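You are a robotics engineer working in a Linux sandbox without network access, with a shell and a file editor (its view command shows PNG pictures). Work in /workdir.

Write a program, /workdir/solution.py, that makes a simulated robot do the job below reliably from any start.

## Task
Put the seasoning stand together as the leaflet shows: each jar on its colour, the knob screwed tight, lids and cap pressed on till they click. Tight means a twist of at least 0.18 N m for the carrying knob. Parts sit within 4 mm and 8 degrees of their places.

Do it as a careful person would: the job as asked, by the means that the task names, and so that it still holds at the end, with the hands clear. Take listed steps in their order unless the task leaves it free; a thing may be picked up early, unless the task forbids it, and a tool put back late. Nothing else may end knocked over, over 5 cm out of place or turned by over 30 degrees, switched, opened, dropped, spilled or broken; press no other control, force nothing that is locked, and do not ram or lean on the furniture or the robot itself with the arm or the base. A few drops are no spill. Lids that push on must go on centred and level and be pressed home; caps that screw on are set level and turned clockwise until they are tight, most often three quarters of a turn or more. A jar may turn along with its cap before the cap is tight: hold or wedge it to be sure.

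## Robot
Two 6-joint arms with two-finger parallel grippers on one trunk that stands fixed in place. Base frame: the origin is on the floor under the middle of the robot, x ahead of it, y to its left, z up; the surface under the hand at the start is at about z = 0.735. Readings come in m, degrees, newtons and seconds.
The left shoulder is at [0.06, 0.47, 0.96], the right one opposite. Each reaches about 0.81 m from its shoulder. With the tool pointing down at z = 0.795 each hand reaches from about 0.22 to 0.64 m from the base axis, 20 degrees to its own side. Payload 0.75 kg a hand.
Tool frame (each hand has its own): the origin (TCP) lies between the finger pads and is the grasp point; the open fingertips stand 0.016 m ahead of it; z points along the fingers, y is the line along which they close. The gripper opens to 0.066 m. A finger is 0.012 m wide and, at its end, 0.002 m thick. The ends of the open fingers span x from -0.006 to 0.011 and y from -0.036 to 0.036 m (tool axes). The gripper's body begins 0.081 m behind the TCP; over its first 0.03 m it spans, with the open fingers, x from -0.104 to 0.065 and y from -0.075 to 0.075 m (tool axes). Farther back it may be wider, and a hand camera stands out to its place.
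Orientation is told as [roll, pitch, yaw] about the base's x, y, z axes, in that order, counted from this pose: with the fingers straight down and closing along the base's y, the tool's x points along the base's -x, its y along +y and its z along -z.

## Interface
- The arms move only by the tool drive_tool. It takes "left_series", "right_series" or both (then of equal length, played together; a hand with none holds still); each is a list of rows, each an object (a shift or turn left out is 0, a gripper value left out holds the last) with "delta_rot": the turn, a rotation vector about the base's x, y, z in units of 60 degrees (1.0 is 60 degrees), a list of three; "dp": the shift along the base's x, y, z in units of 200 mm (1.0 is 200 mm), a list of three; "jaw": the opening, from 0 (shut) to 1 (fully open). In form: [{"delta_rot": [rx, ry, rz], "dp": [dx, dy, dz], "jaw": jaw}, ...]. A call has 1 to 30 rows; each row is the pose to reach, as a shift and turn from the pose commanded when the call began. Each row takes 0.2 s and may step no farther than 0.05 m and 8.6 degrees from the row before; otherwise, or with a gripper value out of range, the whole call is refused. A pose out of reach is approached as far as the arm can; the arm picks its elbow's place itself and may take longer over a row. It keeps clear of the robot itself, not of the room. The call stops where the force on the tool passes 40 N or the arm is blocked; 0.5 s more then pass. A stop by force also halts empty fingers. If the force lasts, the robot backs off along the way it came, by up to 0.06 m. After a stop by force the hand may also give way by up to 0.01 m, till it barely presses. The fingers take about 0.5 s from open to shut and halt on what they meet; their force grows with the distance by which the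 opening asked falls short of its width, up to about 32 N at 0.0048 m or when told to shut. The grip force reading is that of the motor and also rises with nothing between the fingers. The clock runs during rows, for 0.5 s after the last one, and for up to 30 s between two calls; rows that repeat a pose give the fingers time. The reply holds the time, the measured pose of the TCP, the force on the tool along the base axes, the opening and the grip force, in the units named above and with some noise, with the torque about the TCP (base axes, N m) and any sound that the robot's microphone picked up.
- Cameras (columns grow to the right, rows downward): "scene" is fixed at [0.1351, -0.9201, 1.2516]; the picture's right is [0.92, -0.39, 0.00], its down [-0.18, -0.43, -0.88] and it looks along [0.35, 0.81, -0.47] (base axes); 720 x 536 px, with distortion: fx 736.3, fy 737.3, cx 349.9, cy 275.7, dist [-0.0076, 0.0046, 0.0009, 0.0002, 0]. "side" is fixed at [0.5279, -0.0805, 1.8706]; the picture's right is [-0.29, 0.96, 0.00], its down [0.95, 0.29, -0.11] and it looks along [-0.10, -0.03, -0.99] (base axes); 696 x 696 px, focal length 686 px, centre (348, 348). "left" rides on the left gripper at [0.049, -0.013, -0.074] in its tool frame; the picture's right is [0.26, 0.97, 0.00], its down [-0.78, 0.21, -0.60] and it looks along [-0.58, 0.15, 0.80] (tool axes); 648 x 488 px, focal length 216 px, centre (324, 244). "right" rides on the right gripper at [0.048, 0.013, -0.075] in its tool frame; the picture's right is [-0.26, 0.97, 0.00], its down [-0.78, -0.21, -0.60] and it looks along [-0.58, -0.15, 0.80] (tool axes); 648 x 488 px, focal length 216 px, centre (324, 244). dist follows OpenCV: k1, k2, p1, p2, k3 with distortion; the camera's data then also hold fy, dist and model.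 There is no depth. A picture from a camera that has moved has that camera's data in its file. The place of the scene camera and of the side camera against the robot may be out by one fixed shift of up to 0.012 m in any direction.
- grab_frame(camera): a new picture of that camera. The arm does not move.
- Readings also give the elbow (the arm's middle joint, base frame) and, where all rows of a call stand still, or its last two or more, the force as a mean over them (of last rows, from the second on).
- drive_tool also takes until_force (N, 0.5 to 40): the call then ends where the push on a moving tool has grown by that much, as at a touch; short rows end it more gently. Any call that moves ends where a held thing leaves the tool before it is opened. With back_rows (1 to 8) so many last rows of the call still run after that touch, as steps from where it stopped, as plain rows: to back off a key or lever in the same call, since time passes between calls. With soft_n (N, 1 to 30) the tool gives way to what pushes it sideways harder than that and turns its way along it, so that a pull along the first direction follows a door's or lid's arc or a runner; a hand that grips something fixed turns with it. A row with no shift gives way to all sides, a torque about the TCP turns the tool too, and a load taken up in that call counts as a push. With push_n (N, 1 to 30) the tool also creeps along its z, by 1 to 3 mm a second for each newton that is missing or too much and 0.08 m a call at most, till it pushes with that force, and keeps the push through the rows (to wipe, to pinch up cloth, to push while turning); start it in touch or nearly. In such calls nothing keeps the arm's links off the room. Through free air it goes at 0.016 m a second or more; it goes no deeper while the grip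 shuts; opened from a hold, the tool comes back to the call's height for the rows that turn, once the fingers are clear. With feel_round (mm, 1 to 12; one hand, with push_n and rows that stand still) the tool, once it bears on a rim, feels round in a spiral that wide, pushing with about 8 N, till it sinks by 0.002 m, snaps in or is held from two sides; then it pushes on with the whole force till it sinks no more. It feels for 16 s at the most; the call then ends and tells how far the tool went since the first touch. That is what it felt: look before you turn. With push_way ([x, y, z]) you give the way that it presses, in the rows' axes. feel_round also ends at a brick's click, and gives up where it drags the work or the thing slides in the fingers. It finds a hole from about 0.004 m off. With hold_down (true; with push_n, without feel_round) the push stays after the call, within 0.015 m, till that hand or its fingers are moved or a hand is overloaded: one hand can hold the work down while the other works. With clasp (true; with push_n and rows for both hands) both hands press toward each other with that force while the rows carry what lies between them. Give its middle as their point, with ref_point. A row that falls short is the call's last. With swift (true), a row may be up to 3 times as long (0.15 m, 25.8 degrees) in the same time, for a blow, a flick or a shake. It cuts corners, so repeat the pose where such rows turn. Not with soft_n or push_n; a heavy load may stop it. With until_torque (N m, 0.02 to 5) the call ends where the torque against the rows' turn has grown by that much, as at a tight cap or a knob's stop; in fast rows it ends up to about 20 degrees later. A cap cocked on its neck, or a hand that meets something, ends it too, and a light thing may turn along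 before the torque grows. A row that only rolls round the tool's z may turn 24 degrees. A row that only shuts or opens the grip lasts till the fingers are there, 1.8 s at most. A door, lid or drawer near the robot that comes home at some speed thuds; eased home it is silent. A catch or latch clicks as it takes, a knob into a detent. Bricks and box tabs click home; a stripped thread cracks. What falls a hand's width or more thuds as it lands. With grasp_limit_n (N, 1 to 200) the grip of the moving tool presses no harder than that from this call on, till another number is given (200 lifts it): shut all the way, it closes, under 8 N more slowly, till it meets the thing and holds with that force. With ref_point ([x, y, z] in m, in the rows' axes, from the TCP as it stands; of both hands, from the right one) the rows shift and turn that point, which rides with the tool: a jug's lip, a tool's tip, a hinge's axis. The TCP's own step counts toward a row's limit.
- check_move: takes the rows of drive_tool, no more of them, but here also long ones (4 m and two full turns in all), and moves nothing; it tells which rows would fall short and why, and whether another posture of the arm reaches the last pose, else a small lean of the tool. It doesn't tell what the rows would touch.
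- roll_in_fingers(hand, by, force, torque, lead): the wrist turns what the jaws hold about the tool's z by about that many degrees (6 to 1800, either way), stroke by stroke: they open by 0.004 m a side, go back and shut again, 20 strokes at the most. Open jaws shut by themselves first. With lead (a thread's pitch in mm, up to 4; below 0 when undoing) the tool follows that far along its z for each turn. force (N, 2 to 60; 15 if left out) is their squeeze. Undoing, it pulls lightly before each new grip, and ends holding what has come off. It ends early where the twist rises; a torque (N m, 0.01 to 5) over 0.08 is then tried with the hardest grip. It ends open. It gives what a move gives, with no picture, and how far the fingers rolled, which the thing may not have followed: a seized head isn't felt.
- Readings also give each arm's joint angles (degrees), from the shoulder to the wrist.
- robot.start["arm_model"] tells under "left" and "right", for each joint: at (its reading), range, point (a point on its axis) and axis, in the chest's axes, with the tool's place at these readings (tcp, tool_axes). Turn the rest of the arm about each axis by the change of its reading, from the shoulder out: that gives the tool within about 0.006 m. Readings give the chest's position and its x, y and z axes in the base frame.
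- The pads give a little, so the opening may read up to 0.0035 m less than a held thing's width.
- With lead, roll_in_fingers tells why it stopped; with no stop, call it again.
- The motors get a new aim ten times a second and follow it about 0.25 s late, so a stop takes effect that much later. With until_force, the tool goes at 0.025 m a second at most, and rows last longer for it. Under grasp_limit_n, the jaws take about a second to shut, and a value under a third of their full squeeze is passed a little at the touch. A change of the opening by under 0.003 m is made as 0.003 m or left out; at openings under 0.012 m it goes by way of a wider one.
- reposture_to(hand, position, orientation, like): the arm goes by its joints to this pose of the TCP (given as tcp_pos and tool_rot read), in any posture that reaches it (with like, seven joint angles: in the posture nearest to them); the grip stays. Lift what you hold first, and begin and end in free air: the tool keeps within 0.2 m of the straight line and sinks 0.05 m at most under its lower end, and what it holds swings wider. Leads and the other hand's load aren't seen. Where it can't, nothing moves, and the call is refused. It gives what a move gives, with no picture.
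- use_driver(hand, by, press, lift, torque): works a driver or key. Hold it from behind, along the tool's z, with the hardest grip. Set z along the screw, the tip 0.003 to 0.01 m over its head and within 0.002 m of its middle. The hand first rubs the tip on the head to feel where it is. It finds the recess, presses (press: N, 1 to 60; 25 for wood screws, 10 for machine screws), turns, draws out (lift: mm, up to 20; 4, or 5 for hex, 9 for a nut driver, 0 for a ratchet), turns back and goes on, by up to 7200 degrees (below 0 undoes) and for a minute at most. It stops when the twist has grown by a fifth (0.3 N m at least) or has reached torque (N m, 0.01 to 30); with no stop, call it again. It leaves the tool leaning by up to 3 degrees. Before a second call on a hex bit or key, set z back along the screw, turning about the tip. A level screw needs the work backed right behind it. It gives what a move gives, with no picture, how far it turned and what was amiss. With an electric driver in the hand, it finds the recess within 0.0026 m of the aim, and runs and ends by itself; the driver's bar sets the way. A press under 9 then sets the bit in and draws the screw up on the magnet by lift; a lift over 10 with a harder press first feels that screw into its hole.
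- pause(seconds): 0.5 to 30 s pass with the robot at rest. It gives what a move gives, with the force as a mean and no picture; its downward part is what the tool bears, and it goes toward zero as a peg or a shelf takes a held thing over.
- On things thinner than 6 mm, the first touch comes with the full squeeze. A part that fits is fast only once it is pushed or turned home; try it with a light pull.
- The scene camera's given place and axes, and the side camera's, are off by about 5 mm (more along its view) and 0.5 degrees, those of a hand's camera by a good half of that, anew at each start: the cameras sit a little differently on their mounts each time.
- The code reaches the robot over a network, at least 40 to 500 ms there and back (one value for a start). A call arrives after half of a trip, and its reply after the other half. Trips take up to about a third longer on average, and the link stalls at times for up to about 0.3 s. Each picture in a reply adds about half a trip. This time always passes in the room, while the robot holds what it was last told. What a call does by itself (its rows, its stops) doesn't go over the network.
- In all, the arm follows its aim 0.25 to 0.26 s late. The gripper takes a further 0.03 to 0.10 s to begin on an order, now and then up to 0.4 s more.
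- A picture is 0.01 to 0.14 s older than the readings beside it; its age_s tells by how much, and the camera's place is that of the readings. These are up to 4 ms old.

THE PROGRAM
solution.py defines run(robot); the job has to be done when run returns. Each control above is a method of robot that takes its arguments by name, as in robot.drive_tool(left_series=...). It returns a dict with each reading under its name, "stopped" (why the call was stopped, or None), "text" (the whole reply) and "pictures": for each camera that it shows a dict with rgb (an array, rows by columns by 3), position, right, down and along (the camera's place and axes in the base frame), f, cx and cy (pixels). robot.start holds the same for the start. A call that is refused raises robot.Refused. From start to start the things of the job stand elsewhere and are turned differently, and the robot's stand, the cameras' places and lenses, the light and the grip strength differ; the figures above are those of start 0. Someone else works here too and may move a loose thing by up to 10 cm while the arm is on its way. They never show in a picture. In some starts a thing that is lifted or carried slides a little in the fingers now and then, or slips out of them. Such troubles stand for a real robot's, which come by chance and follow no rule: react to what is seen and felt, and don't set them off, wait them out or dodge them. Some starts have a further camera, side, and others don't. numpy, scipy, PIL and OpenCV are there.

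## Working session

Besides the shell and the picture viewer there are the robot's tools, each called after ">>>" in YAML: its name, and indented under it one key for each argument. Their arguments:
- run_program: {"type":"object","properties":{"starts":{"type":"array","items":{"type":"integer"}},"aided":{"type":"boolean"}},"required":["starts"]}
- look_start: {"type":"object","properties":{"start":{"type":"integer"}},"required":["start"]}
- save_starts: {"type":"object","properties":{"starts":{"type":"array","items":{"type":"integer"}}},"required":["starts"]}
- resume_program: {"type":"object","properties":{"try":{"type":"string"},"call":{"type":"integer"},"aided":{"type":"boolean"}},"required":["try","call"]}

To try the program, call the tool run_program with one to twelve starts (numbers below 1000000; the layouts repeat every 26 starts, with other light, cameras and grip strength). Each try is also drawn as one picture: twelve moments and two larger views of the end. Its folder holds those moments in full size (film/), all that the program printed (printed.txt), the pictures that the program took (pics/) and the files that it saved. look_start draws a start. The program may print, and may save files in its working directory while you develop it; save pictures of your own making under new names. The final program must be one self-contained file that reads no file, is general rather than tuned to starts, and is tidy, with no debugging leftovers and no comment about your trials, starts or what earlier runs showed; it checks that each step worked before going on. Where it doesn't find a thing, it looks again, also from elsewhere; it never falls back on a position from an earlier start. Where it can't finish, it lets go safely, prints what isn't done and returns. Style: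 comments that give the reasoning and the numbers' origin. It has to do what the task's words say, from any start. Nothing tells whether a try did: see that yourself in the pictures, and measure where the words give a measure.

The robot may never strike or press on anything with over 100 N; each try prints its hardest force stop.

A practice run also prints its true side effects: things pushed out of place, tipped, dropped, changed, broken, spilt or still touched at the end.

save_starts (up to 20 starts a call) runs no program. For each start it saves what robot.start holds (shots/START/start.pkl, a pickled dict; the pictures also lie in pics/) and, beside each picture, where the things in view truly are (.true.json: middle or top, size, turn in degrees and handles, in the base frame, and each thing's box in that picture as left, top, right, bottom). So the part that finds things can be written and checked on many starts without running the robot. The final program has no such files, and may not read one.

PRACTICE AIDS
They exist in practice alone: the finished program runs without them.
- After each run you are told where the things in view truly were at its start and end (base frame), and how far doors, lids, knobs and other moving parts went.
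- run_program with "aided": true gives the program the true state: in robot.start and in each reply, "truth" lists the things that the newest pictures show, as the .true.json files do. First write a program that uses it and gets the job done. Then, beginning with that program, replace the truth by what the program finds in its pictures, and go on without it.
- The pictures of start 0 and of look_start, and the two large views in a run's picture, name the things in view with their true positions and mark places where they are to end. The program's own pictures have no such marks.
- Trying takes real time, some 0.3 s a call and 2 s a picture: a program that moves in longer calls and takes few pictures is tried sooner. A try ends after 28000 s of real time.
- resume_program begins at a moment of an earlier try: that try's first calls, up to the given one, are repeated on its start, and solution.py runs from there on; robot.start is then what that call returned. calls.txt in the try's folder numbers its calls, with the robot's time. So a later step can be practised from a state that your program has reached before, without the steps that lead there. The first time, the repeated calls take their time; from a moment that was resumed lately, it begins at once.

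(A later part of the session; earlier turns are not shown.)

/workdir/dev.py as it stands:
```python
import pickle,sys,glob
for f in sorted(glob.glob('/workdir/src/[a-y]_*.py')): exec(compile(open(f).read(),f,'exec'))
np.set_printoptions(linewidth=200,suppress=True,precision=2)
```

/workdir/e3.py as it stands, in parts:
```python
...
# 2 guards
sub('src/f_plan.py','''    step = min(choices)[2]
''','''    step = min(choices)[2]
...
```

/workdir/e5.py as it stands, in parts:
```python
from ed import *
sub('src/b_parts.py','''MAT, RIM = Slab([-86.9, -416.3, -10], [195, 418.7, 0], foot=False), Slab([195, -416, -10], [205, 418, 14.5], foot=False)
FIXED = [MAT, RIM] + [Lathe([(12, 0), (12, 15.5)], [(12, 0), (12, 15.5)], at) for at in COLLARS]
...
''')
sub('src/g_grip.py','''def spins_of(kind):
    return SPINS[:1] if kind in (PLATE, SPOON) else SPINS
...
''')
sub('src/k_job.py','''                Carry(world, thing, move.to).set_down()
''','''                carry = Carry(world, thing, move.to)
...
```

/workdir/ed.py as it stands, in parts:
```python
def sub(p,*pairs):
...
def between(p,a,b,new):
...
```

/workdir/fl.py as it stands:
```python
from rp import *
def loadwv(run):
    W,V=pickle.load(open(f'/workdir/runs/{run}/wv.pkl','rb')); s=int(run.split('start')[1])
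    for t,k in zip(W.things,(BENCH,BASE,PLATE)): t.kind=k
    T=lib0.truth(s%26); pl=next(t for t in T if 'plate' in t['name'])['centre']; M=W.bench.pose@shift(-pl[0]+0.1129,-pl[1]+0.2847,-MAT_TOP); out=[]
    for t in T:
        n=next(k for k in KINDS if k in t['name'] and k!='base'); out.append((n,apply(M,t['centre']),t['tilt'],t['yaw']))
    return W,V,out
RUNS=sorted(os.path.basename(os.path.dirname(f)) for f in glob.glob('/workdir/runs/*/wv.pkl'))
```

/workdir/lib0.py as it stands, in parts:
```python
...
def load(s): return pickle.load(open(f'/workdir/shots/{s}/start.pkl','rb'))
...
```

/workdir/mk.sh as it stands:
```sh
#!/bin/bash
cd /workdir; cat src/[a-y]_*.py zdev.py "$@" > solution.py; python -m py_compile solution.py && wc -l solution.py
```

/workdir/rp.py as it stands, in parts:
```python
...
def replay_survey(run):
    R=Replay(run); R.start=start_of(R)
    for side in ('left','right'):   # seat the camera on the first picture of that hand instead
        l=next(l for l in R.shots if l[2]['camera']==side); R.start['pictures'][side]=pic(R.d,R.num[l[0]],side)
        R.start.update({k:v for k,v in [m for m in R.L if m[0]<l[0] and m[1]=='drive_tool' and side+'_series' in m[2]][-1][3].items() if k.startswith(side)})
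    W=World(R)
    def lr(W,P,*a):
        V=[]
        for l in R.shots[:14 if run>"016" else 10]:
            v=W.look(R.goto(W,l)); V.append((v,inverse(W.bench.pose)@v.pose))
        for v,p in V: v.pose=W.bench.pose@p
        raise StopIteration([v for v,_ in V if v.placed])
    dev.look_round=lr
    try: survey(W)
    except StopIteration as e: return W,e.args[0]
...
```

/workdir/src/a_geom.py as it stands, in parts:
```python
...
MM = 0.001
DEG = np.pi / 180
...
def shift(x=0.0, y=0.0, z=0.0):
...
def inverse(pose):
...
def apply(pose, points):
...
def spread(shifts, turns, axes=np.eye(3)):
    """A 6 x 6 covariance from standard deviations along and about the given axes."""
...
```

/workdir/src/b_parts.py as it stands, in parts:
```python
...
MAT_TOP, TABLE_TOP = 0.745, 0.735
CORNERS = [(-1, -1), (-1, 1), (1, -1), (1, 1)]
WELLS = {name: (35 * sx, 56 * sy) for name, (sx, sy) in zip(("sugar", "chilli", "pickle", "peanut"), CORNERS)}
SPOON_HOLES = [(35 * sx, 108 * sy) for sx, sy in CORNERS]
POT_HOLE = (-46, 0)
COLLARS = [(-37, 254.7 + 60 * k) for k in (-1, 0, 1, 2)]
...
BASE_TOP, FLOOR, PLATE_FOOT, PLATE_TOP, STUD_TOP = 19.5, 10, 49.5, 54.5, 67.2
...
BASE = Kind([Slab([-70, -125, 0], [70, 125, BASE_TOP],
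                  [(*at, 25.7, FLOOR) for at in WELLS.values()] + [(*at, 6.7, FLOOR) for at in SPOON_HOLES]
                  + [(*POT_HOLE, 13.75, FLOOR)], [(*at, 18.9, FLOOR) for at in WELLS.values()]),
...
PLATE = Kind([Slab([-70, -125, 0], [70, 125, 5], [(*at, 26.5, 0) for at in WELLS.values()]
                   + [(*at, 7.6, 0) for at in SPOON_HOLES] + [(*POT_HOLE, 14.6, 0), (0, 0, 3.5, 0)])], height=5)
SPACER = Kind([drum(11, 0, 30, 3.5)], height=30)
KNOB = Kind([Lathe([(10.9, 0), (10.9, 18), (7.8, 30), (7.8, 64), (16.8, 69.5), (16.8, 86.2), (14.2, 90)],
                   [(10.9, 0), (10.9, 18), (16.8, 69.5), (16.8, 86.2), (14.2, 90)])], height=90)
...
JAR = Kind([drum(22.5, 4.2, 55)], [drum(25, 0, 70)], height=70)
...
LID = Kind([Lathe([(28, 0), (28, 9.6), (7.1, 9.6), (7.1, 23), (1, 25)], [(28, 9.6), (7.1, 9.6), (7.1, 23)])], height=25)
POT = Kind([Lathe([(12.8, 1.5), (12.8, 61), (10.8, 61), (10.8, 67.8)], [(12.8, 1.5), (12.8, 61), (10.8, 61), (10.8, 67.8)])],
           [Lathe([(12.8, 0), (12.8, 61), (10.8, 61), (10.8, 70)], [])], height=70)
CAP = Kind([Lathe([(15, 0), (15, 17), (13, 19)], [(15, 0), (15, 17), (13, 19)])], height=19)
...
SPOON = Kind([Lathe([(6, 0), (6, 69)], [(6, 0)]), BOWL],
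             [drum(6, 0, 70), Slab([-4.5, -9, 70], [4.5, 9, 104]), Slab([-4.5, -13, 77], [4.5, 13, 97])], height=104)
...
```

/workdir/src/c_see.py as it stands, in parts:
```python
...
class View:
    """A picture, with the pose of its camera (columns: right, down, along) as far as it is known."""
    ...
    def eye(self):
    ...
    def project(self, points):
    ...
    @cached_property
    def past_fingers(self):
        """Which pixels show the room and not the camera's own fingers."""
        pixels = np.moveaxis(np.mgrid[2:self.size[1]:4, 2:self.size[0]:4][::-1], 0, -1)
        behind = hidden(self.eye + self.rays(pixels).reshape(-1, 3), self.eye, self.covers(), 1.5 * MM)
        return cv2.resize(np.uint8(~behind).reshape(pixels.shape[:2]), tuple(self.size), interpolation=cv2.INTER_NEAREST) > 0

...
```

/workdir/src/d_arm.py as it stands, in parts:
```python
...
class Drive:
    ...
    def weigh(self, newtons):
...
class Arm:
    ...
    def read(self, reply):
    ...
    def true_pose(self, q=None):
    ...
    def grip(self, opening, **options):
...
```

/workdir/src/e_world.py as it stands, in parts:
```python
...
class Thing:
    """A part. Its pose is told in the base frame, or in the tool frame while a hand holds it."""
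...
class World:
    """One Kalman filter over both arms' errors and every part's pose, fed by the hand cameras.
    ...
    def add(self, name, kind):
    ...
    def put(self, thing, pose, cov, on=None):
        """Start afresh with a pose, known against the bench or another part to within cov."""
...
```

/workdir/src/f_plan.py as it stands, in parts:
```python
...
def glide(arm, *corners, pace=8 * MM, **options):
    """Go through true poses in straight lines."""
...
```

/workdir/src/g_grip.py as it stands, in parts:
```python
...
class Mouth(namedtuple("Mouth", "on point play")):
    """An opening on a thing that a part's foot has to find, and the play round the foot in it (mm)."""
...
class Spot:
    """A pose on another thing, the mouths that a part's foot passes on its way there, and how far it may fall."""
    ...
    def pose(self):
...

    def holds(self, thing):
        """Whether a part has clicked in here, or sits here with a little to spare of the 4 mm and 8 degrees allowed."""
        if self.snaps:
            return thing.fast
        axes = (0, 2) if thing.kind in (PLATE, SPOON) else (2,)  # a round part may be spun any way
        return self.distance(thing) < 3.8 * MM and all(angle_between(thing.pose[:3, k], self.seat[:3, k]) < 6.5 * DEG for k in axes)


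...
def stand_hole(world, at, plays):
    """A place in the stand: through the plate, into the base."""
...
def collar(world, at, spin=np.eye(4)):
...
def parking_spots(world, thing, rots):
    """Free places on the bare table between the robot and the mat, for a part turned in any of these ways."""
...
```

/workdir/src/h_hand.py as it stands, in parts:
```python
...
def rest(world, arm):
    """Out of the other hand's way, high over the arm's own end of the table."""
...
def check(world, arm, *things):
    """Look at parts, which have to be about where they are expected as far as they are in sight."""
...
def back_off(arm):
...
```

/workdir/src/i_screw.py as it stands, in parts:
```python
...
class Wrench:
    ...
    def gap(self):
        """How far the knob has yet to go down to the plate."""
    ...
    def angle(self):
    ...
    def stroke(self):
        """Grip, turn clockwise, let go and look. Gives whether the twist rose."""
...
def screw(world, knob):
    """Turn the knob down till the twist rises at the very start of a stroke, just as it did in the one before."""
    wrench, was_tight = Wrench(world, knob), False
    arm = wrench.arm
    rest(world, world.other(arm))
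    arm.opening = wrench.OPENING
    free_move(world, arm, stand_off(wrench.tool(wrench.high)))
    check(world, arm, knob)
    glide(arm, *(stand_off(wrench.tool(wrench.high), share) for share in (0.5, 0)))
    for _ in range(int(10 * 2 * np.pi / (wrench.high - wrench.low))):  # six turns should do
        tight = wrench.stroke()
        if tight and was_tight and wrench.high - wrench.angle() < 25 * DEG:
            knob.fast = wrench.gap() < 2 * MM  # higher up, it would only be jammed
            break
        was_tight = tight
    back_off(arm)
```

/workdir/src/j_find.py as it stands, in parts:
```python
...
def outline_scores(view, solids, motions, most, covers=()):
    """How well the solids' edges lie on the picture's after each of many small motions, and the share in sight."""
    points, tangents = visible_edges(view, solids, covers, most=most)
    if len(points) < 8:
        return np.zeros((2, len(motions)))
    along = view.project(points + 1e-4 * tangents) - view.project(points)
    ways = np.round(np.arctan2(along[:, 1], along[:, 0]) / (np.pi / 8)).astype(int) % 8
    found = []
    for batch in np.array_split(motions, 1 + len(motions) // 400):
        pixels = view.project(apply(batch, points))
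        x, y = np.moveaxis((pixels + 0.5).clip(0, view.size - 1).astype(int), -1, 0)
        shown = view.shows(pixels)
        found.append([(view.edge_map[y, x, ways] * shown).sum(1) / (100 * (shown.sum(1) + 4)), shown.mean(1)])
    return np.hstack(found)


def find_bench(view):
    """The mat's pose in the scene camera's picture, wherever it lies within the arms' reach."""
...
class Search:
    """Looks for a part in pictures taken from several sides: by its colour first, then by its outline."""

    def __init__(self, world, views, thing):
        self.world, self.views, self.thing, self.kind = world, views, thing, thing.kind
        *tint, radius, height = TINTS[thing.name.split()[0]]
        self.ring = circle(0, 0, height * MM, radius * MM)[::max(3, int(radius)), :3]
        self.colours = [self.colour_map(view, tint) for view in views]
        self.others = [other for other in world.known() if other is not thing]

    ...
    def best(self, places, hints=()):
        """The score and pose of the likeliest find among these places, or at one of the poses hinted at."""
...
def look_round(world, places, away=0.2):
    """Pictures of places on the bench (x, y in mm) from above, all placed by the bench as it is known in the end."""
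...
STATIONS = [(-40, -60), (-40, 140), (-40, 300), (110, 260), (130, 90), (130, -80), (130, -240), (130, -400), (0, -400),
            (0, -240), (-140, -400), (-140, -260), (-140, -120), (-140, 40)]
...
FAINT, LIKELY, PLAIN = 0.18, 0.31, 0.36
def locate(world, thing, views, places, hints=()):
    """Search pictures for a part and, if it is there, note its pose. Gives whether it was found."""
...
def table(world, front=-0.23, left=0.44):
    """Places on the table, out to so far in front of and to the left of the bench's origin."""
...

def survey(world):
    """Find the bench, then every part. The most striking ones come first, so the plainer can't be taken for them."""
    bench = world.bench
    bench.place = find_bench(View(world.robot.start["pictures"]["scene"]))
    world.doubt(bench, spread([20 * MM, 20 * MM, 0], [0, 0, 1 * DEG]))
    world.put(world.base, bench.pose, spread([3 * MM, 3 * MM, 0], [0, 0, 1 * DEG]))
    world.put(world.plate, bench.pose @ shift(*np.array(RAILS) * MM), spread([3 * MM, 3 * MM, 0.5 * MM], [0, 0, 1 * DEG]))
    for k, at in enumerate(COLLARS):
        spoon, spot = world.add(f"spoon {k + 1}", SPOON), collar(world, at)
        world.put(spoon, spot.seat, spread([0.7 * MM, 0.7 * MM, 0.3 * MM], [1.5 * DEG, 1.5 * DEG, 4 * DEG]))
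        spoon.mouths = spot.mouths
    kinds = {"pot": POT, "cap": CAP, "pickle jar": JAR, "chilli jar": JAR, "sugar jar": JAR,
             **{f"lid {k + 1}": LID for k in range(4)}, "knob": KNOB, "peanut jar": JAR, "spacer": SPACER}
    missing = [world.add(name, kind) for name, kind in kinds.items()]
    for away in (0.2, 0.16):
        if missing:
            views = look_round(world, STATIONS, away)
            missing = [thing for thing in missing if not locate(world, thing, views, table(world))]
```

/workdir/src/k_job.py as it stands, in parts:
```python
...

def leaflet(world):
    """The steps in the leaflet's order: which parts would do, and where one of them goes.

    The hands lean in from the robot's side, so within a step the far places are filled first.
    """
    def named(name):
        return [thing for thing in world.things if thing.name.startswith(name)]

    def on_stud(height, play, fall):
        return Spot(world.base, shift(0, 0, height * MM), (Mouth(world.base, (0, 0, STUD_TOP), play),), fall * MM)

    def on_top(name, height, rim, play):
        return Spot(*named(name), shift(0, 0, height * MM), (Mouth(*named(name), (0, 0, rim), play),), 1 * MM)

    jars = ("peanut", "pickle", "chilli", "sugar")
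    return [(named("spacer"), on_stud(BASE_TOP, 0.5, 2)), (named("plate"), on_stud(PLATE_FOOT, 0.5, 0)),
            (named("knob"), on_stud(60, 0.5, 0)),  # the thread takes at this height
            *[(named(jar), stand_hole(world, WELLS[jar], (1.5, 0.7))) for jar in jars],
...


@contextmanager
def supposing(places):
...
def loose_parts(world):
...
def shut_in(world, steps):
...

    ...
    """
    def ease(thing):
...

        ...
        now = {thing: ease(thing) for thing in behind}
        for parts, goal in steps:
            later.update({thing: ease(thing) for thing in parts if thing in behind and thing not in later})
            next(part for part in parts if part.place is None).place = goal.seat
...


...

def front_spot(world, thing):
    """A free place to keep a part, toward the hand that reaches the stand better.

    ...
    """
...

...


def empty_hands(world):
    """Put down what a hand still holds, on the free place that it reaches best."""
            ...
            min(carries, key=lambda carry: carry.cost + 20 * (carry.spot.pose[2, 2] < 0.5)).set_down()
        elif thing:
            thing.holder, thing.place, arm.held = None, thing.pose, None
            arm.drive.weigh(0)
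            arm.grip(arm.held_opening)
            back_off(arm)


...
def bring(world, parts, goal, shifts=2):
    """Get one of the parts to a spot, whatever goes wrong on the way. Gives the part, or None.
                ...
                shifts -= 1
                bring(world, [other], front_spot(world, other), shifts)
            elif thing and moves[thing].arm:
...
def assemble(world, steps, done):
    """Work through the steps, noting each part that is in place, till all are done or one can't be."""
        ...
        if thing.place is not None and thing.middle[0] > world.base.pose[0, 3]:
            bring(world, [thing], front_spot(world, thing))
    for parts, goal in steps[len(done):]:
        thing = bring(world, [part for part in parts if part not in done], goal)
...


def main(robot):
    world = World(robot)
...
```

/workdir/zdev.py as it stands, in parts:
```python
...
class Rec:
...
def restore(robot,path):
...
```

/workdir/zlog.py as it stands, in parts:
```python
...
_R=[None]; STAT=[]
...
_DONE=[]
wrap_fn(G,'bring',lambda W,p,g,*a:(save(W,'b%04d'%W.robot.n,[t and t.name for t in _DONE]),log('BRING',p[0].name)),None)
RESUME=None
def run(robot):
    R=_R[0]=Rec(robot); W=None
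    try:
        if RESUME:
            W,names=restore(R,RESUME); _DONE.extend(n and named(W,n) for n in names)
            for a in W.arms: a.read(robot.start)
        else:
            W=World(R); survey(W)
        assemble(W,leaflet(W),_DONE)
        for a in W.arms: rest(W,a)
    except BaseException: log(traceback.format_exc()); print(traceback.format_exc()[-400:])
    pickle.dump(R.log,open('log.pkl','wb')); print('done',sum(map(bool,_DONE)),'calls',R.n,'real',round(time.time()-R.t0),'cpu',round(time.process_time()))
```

```bash
cd /workdir && export OMP_NUM_THREADS=1 OPENBLAS_NUM_THREADS=1 && cat > f6.py <<'E'
from fl import *
import sys
part=int(sys.argv[1]); runs=sys.argv[2:] or RUNS
kinds = {"pot": POT, "cap": CAP, "pickle jar": JAR, "chilli jar": JAR, "sugar jar": JAR,
             **{f"lid {k + 1}": LID for k in range(4)}, "knob": KNOB, "peanut jar": JAR, "spacer": SPACER}
for run in runs[part::2]:
    t0=time.time()
    W,V,T=loadwv(run)
    W.cov=W.cov[:78,:78]
    for v in V:
        for k in ('edge_map','past_fingers'): v.__dict__.pop(k,None)
    for k, at in enumerate(COLLARS):
        s=W.add(f"spoon {k + 1}", SPOON); W.put(s,collar(W,at).seat,spread(1*MM,1*DEG))
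    out=[]
    for n,k in kinds.items():
        t=W.add(n,k); sc,p=Search(W,V,t).best(table(W))
        c=[x for x in T if x[0]==n.split()[0]]
        m=apply(p,k.middle)
        e=min([np.linalg.norm(x[1]-m) for x in c])/MM if c else -1
        out.append('%s %.2f/%d%s'%(n[:3],sc,e,'L' if p[2,2]<0.5 else ''))
        if sc>LIKELY: W.put(t,p,spread(1*MM,1*DEG))
    # look-alikes
    fl=[]
    for n,k in kinds.items():
        if n in('lid 2','lid 3','lid 4'): continue
        t=Thing(n,k,None); sc,p=Search(W,V,t).best(table(W)); fl.append('%s %.2f'%(n[:3],sc))
    print(run,' '.join(out),'| false',' '.join(f for f in fl if float(f.split()[1])>0.2),'%ds'%(time.time()-t0),flush=True)
E
for r in 021_start131 021_start133 021_start135 021_start144 021_start136 021_start138; do echo $r; done | xargs -P2 -n3 python rp.py; (timeout 500 python f6.py 0 > o1.txt 2>&1 &  timeout 500 python f6.py 1 > o2.txt 2>&1; wait); cat o1.txt o2.txt
```

```text
021_start144 r95/91/70 r97/92/74 r91/94/65 r93/0/0 r76/91/0 r94/93/0 r89/96/0 r86/86/72 r91/85/71 l91/94/78 l89/97/76 l98/95/83 l99/95/90 l91/92/86 [477.5  -9.3] 7s
021_start136 r91/94/75 r97/94/93 r84/95/0 r89/0/0 r69/95/0 r88/96/0 r86/99/0 r88/96/0 r84/92/76 r94/93/76 l91/94/82 l87/96/77 l99/96/84 l88/94/94 [477.  -57.3] 7s
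021_start138 r95/95/76 r99/94/95 r91/91/99 r97/0/0 r68/56/0 r88/97/0 r98/97/0 r93/97/0 r89/94/76 r94/95/78 l90/94/84 l85/96/78 l99/96/85 l94/95/94 [471.5 -54.8] 7s
021_start131 r95/94/73 r99/93/83 r92/93/66 r95/0/0 r90/75/0 r88/96/0 r92/95/0 r87/96/0 r88/90/74 r92/93/76 l90/94/80 l88/96/76 l99/94/83 l90/93/89 [478.8 -58.1] 7s
021_start133 r90/93/75 r95/93/92 r93/94/94 r95/0/0 r79/99/0 r90/95/0 r90/97/0 r89/95/0 r87/92/73 r92/93/75 l89/93/89 l91/97/78 l99/96/80 l91/95/94 [479. -61.] 7s
021_start135 r97/96/77 r99/95/96 r90/96/97 r96/0/0 r81/95/0 r83/95/0 r93/97/0 r89/98/0 r86/95/77 r95/96/77 l96/94/82 l92/96/77 l99/95/81 l99/94/88 [484.9 -66.8] 8s
015_start54 pot 0.48/1 cap 0.49/-1 pic 0.46/2 chi 0.40/0 sug 0.51/11L lid 0.54/0 lid 0.55/1 lid 0.48/3 lid 0.45/1 kno 0.47/1 pea 0.45/1 spa 0.54/0 | false chi 0.25 sug 0.21 pea 0.23 spa 0.34 242s
015_start58 pot 0.45/0 cap 0.52/-1 pic 0.45/2 chi 0.37/1 sug 0.55/2 lid 0.59/0 lid 0.57/1 lid 0.50/1 lid 0.51/1 kno 0.39/0L pea 0.41/1L spa 0.60/1 | false sug 0.27 pea 0.22 spa 0.33 245s
015_start56 pot 0.40/0 cap 0.45/-1 pic 0.45/3 chi 0.41/1 sug 0.48/4L lid 0.61/0 lid 0.61/0 lid 0.56/1 lid 0.52/2 kno 0.50/0 pea 0.50/1 spa 0.52/1L | false pic 0.27 sug 0.29 kno 0.21 pea 0.25 spa 0.32 238s
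015_start59 pot 0.43/0 cap 0.57/-1 pic 0.45/1 chi 0.38/1 sug 0.49/2 lid 0.55/1 lid 0.55/3 lid 0.55/1 lid 0.50/1 kno 0.43/0 pea 0.47/1 spa 0.46/0 | false sug 0.24 kno 0.21 pea 0.26 spa 0.27 234s
```

```bash
cd /workdir && export OMP_NUM_THREADS=1 OPENBLAS_NUM_THREADS=1 && cat > f7.py <<'E'
from fl import *
import cProfile,pstats
W,V,T=loadwv('015_start54'); W.cov=W.cov[:78,:78]
for k, at in enumerate(COLLARS):
    s=W.add(f"spoon {k + 1}", SPOON); W.put(s,collar(W,at).seat,spread(1*MM,1*DEG))
kinds = {"pot": POT, "cap": CAP, "pickle jar": JAR, "chilli jar": JAR, "sugar jar": JAR,
             **{f"lid {k + 1}": LID for k in range(4)}, "knob": KNOB, "peanut jar": JAR, "spacer": SPACER}
pr=cProfile.Profile(); pr.enable()
for n,k in kinds.items():
    t0=time.time(); t=W.add(n,k); sc,p=Search(W,V,t).best(table(W)); W.put(t,p,spread(1*MM,1*DEG)); print(n,round(sc,2),apply(inverse(W.bench.pose),t.middle)/MM,'%.1fs'%(time.time()-t0))
pr.disable()
t=Thing('spacer',SPACER,None); sc,p=Search(W,V,t).best(table(W)); print(sc,apply(inverse(W.bench.pose)@p,SPACER.middle)/MM,p[:3,2])
pstats.Stats(pr).sort_stats('cumtime').print_stats(22)
E
python f7.py 2>&1 | cut -c1-170
```

```text
pot 0.48 [113.9  45.5  35.3] 9.8s
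cap 0.49 [101.8 128.4   9.5] 6.3s
pickle jar 0.46 [  55.8 -374.1   35.1] 7.8s
chilli jar 0.4 [ -60.5 -254.4   35.2] 18.3s
sugar jar 0.51 [-141.2 -378.    15. ] 10.3s
lid 1 0.54 [119.9 -81.6  12.6] 2.1s
lid 2 0.55 [ 141.9 -164.6   12.8] 2.3s
lid 3 0.48 [ 139.6 -405.3   12.5] 2.3s
lid 4 0.45 [ 142.7 -254.7   12.9] 2.5s
knob 0.47 [  27.4 -174.4   45.1] 33.0s
peanut jar 0.45 [  69.8 -239.9   35.4] 24.1s
spacer 0.54 [-105.4 -189.6    5.2] 23.4s
0.3388675556311511 [ 56.6 390.6  31.8] [-1.   0.  -0.1]
         45831175 function calls (45830954 primitive calls) in 142.167 seconds

   Ordered by: cumulative time
   List reduced from 298 to 22 due to restriction <22>

   ncalls  tottime  percall  cumtime  percall filename:lineno(function)
       12    0.005    0.000  138.878   11.573 /workdir/src/j_find.py:159(best)
       12    0.840    0.070  120.354   10.030 /workdir/src/j_find.py:113(candidates)
     9675    1.111    0.000   97.705    0.010 /workdir/src/j_find.py:87(scores)
    48395    3.599    0.000   67.857    0.001 /workdir/src/j_find.py:9(outline_scores)
     9833    2.153    0.000   50.182    0.005 /workdir/src/j_find.py:77(colour)
    48395    2.900    0.000   40.132    0.001 /workdir/src/c_see.py:88(visible_edges)
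   136186    0.373    0.000   26.758    0.000 /workdir/src/c_see.py:71(shows)
   193550    0.681    0.000   22.084    0.000 /workdir/src/c_see.py:79(hidden)
   900546   21.193    0.000   21.193    0.000 {method 'reduce' of 'numpy.ufunc' objects}
   308448   19.867    0.000   20.011    0.000 /workdir/src/c_see.py:33(project)
   234636    8.009    0.000   19.571    0.000 /workdir/src/c_see.py:48(pick)
       72    0.076    0.001   18.432    0.256 /workdir/src/j_find.py:129(refine)
   184581    5.017    0.000   15.895    0.000 /workdir/src/c_see.py:45(inside)
    48395    2.303    0.000   14.463    0.000 /workdir/src/a_geom.py:142(edges)
   126715    9.659    0.000   13.568    0.000 /workdir/src/a_geom.py:153(blocks)
   198418    2.613    0.000   10.342    0.000 /workdir/src/a_geom.py:120(line)
   585297    0.380    0.000    9.639    0.000 {method 'clip' of 'numpy.ndarray' objects}
   586773    7.236    0.000    8.527    0.000 /workdir/src/a_geom.py:35(apply)
   350146    0.257    0.000    7.211    0.000 {method 'mean' of 'numpy.ndarray' objects}
```

```bash
cd /workdir && cp -r src src_bak5 && cat ed.py && cat > e6.py <<'E'
from ed import *
sub('src/j_find.py','''def survey(world):
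    """Find the bench, then every part. The most striking ones come first, so the plainer can't be taken for them."""
    bench = world.bench
''','''def lay_out(world):
    """Find the bench. The base, the plate and the spoons are laid out on it in holders, which the hand cameras go on to check."""
    bench = world.bench
''','''        spoon.mouths = spot.mouths
    kinds = {"pot": POT, "cap": CAP, "pickle jar": JAR, "chilli jar": JAR, "sugar jar": JAR,
             **{f"lid {k + 1}": LID for k in range(4)}, "knob": KNOB, "peanut jar": JAR, "spacer": SPACER}
    missing = [world.add(name, kind) for name, kind in kinds.items()]
    for away in (0.2, 0.16):
        if missing:
            views = look_round(world, STATIONS, away)
            missing = [thing for thing in missing if not locate(world, thing, views, table(world))]
''','''        spoon.mouths = spot.mouths
    # The most striking parts are listed, and so looked for, first: then the plainer can't be taken for them.
    for name, kind in {"pot": POT, "cap": CAP, "pickle jar": JAR, "chilli jar": JAR, "sugar jar": JAR,
                       **{f"lid {k + 1}": LID for k in range(4)}, "knob": KNOB, "peanut jar": JAR, "spacer": SPACER}.items():
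        world.add(name, kind)


def survey(world):
    """Look for all the loose parts; for those that aren't found, look again from nearer by."""
    for away in (0.2, 0.16):
        missing = [thing for thing in world.things if thing.place is None]
        try:
            views = look_round(world, STATIONS, away) if missing else []
            for thing in missing:
                locate(world, thing, views, table(world))
        except Missed as trouble:
            print(f"Setback: {trouble}")
''')
sub('src/i_screw.py','''    for _ in range(int(10 * 2 * np.pi / (wrench.high - wrench.low))):  # six turns should do
        tight = wrench.stroke()
        if tight and was_tight and wrench.high - wrench.angle() < 25 * DEG:
            knob.fast = wrench.gap() < 2 * MM  # higher up, it would only be jammed
            break
        was_tight = tight
    back_off(arm)
''','''    try:
        for _ in range(int(10 * 2 * np.pi / (wrench.high - wrench.low))):  # six turns should do
            tight = wrench.stroke()
            if tight and was_tight and wrench.high - wrench.angle() < 25 * DEG:
                knob.fast = wrench.gap() < 2 * MM  # higher up, it would only be jammed
                break
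            was_tight = tight
    finally:
        back_off(arm)
''')
between('src/k_job.py','def leaflet(world):','@contextmanager','''Step = namedtuple("Step", "text parts goal")  # any one of the parts would do


def leaflet(world):
    """The steps in the leaflet's order. The hands lean in from the robot's side, so far places are filled first."""
    def named(name):
        return [thing for thing in world.things if thing.name.startswith(name)]

    def on_stud(height, play, fall):
        return Spot(world.base, shift(0, 0, height * MM), (Mouth(world.base, (0, 0, STUD_TOP), play),), fall * MM)

    def on_top(name, height, rim, play):
        return Spot(*named(name), shift(0, 0, height * MM), (Mouth(*named(name), (0, 0, rim), play),), 1 * MM)

    jars = ("peanut jar", "pickle jar", "chilli jar", "sugar jar")
    return [Step("spacer on the stud", named("spacer"), on_stud(BASE_TOP, 0.5, 2)),
            Step("guard plate on the spacer", named("plate"), on_stud(PLATE_FOOT, 0.5, 0)),
            Step("knob screwed tight", named("knob"), on_stud(60, 0.5, 0)),  # the thread takes at this height
            *[Step(f"{jar} on its colour", named(jar), stand_hole(world, WELLS[jar], (1.5, 0.7))) for jar in jars],
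            *[Step(f"lid on the {jar}", named("lid"), on_top(jar, 62, 70, 1.5)) for jar in jars],
            *[Step(f"spoon beside the {jar}", named("spoon"), stand_hole(world, SPOON_HOLES[jar], (1.6, 0.7)))
              for jar in ("pickle jar", "sugar jar", "peanut jar", "chilli jar")],
            Step("toothpick pot in its hole", named("pot"), stand_hole(world, POT_HOLE, (1.8, 1.0))),
            Step("cap on the pot", named("cap"), on_top("pot", 62.5, 70.5, 0.6))]


''')
sub('src/b_parts.py','''CORNERS = [(-1, -1), (-1, 1), (1, -1), (1, 1)]
WELLS = {name: (35 * sx, 56 * sy) for name, (sx, sy) in zip(("sugar", "chilli", "pickle", "peanut"), CORNERS)}
SPOON_HOLES = [(35 * sx, 108 * sy) for sx, sy in CORNERS]
''','''CORNERS = {"sugar jar": (-1, -1), "chilli jar": (-1, 1), "pickle jar": (1, -1), "peanut jar": (1, 1)}
WELLS = {jar: (35 * x, 56 * y) for jar, (x, y) in CORNERS.items()}
SPOON_HOLES = {jar: (35 * x, 108 * y) for jar, (x, y) in CORNERS.items()}
''','(*at, 6.7, FLOOR) for at in SPOON_HOLES]','(*at, 6.7, FLOOR) for at in SPOON_HOLES.values()]','(*at, 7.6, 0) for at in SPOON_HOLES]','(*at, 7.6, 0) for at in SPOON_HOLES.values()]')
sub('src/k_job.py','        for parts, goal in steps:\n','        for _, parts, goal in steps:\n')
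between('src/k_job.py','def front_spot(world, thing):','def empty_hands','''def set_aside(world, thing, shifts=2):
    """Move a part to a free place in front, toward the hand that reaches the stand better.

    It should leave room round the other parts: 80 mm, and 170 mm for those that lie, as a hand comes at them aslant.
    """
    def cost(spot):
        near = sum(max((0.17 if other.pose[2, 2] < 0.5 else 0.08) - np.linalg.norm((other.middle - spot.pose[:3, 3])[:2]), 0)
                   for other in loose_parts(world) if other is not thing)
        return abs(spot.pose[1, 3] - np.copysign(0.16, world.base.pose[1, 3])) + near * thing.kind.height / (10 * MM)

    spots = parking_spots(world, thing, [np.eye(3)])
    if spots:
        bring(world, [thing], min(spots, key=cost), shifts)


''')
sub('src/k_job.py','bring(world, [other], front_spot(world, other), shifts)','set_aside(world, other, shifts)','bring(world, [thing], front_spot(world, thing))','set_aside(world, thing)','for parts, goal in steps[len(done):]:','for _, parts, goal in steps[len(done):]:')
between('src/k_job.py','def main(robot):',None,'''def withdraw(world):
    """Leave nothing in the hands and take them away from the work."""
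    for last in (False, False, True):
        try:
            for arm in world.arms:
                if arm.held and last:  # no place would take it: lower it till it rests on something, so it doesn't fall
                    glide(arm, shift(0, 0, TABLE_TOP - apply(arm.held.pose, arm.held.kind.skin)[:, 2].min()) @ arm.true_pose(),
                          until_force=15)
                    release(arm)
            empty_hands(world)
            for arm in world.arms:
                rest(world, arm)
            return
        except (Missed, ValueError, world.robot.Refused) as trouble:
            print(f"Setback: {trouble}")


def run(robot):
    world, done = World(robot), []
    lay_out(world)
    steps = leaflet(world)
    try:
        survey(world)
        assemble(world, steps, done)
    except Exception as trouble:  # whatever it is, the hands must not be left in the work
        print(f"Giving up: {trouble}")
    withdraw(world)
    left = [step.text for step, thing in itertools.zip_longest(steps, done) if not (thing and step.goal.holds(thing))]
    print(f"Not done: {'; '.join(left)}" if left else "The stand is put together.")
''')
sub('src/k_job.py','''        elif thing:
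            thing.holder, thing.place, arm.held = None, thing.pose, None
            arm.drive.weigh(0)
            arm.grip(arm.held_opening)
            back_off(arm)
''','''        elif thing:
            release(arm)
''','''def empty_hands(world):''','''def release(arm):
    """Open a hand where it is."""
    arm.held.holder, arm.held.place, arm.held = None, arm.held.pose, None
    arm.drive.weigh(0)
    arm.grip(arm.held_opening)
    back_off(arm)


def empty_hands(world):''')
sub('zlog.py','''RESUME=None
def run(robot):
    R=_R[0]=Rec(robot); W=None
    try:
        if RESUME:
            W,names=restore(R,RESUME); _DONE.extend(n and named(W,n) for n in names)
            for a in W.arms: a.read(robot.start)
        else:
            W=World(R); survey(W)
        assemble(W,leaflet(W),_DONE)
        for a in W.arms: rest(W,a)
''','''RESUME=None
def run(robot):
    R=_R[0]=Rec(robot); W=None
    try:
        if RESUME:
            W,names=restore(R,RESUME); _DONE.extend(n and named(W,n) for n in names)
            for a in W.arms: a.read(robot.start)
        else:
            W=World(R); lay_out(W); survey(W)
        steps=leaflet(W); assemble(W,steps,_DONE); withdraw(W)
        print('left',[step.text for step, thing in itertools.zip_longest(steps, _DONE) if not (thing and step.goal.holds(thing))])
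''')
sub('rp.py','    try: survey(W)','    try: lay_out(W); survey(W)')
E
python e6.py && ./mk.sh zlog.py && grep -n "WELLS\[\|SPOON_HOLES\|front_spot\|CORNERS" src/*.py z*.py t7.py t9.py; sed -n 1,60p t7.py
```

```text
def sub(p,*pairs):
    p='/workdir/'+p; s=open(p).read()
    for a,b in zip(pairs[::2],pairs[1::2]):
        assert a in s,(p,a)
        s=s.replace(a,b)
    open(p,'w').write(s)
def between(p,a,b,new):
    p='/workdir/'+p; s=open(p).read(); i=s.index(a); j=s.index(b,i) if b else len(s)
    open(p,'w').write(s[:i]+new+s[j:])
2349 solution.py
src/b_parts.py:8:CORNERS = {"sugar jar": (-1, -1), "chilli jar": (-1, 1), "pickle jar": (1, -1), "peanut jar": (1, 1)}
src/b_parts.py:9:WELLS = {jar: (35 * x, 56 * y) for jar, (x, y) in CORNERS.items()}
src/b_parts.py:10:SPOON_HOLES = {jar: (35 * x, 108 * y) for jar, (x, y) in CORNERS.items()}
src/b_parts.py:53:                  [(*at, 25.7, FLOOR) for at in WELLS.values()] + [(*at, 6.7, FLOOR) for at in SPOON_HOLES.values()]
src/b_parts.py:57:                   + [(*at, 7.6, 0) for at in SPOON_HOLES.values()] + [(*POT_HOLE, 14.6, 0), (0, 0, 3.5, 0)])], height=5)
src/k_job.py:23:            *[Step(f"{jar} on its colour", named(jar), stand_hole(world, WELLS[jar], (1.5, 0.7))) for jar in jars],
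src/k_job.py:25:            *[Step(f"spoon beside the {jar}", named("spoon"), stand_hole(world, SPOON_HOLES[jar], (1.6, 0.7)))
t7.py:21:        if o: shifts-=1; print('   SHIFT',o.name,'for',t.name,round(m.cost)); fake(W,[o],front_spot(W,o),shifts); continue
t7.py:33:        if t.middle[0]>W.base.pose[0,3]: fake(W,[t],front_spot(W,t))
from fl import *
import time
def build(r):
    W,V,T=loadwv(r); cnt={}
    for t in W.things: t.fast=False; t.alarms=0
    for a in W.arms: a.errors*=0
    for k,at in enumerate(COLLARS):
        s=W.add('spoon %d'%k,SPOON); sp=collar(W,at); W.put(s,sp.seat,spread(MM,DEG)); s.mouths=sp.mouths
    for n,c,tilt,yaw in T:
        if n in('spoon','plate'): continue
        cnt[n]=cnt.get(n,0)+1; th=W.add(n+' %d'%cnt[n],KINDS[n])
        if tilt>5: p=Search(W,V,th).best(grid(-0.02,0.02,-0.02,0.02,4*MM)+c)[1]
        else: p=shift(c[0],c[1],ground(W,c[None],th)[0])
        W.put(th,p,spread(MM,DEG))
    th=W.add('cap',CAP); W.put(th,Search(W,V,th).best(table(W))[1],spread(MM,DEG))
    return W
def fake(W,parts,goal,shifts=2):
    for _ in range(6):
        moves={t:plan_move(W,t,goal) for t in parts}; t=min(moves,key=lambda t:moves[t].cost); m=moves[t]
        o=shifts and m.cost>14 and in_the_way(W,t,goal,m.cost)
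        if o: shifts-=1; print('   SHIFT',o.name,'for',t.name,round(m.cost)); fake(W,[o],front_spot(W,o),shifts); continue
        if m.arm is None: print('   NONE',t.name,(t.pose[:3,3]/MM).round()); t.place=goal.seat; return t
        if m.cost>(5.5 if m.to is goal else 8): print('  ',desc(t,m).replace('. ',' ').replace('  ',' ').replace('  ',' '))
        N[0]+=1; t.place=m.to.seat; t.mouths=m.to.mouths
        if m.to is goal:
            if goal.mouths: W.stand.append(t)
            return t
N=[0]
if __name__=='__main__':
  for r in sys.argv[1:]:
    W=build(r); steps=leaflet(W); t0=time.time(); N[0]=0; S=shut_in(W,steps); print(r,int(r.split('start')[1])%26,'early',[t.name for t in S])
    for t in S:
        if t.middle[0]>W.base.pose[0,3]: fake(W,[t],front_spot(W,t))
    done=[]
    for parts,goal in steps: done.append(fake(W,[p for p in parts if p not in done],goal))
    print('  %d moves %.0fs'%(N[0],time.time()-t0),flush=True)
```

```bash
cd /workdir && export OMP_NUM_THREADS=1 OPENBLAS_NUM_THREADS=1 && cat > e7.py <<'E'
from ed import *
sub('src/f_plan.py' if 'def holds' in open('src/f_plan.py').read() else 'src/g_grip.py','''        """Whether a part has clicked in here, or sits here with a little to spare of the 4 mm and 8 degrees allowed."""
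        if self.snaps:
            return thing.fast
''','''        """Whether a part is fast here, or sits here with a little to spare of the 4 mm and 8 degrees allowed."""
        if thing.fast or self.snaps:
            return thing.fast
''')
E
python e7.py && ./mk.sh zlog.py && cat > f8.py <<'E'
from fl import *
tiles=[]
for s in range(26):
    d=lib0.load(s); v=View(d['pictures']['scene']); B=find_bench(v)
    src=v.project(apply(B,np.array([[90,140,10],[90,-140,10],[-90,-140,10],[-90,140,10]])*MM)).astype(np.float32)
    H=cv2.getPerspectiveTransform(src,np.float32([[0,0],[224,0],[224,144],[0,144]]))
    t=cv2.warpPerspective(v.rgb,H,(224,144),flags=cv2.INTER_CUBIC); cv2.putText(t,str(s),(2,14),0,0.5,(255,255,255),1); tiles.append(t)
tiles+= [0*tiles[0]]*2
cv2.imwrite('v/a.png',np.vstack([np.hstack(tiles[i:i+7]) for i in range(0,28,7)])[...,::-1])
E
python f8.py
```

```text
2349 solution.py
```

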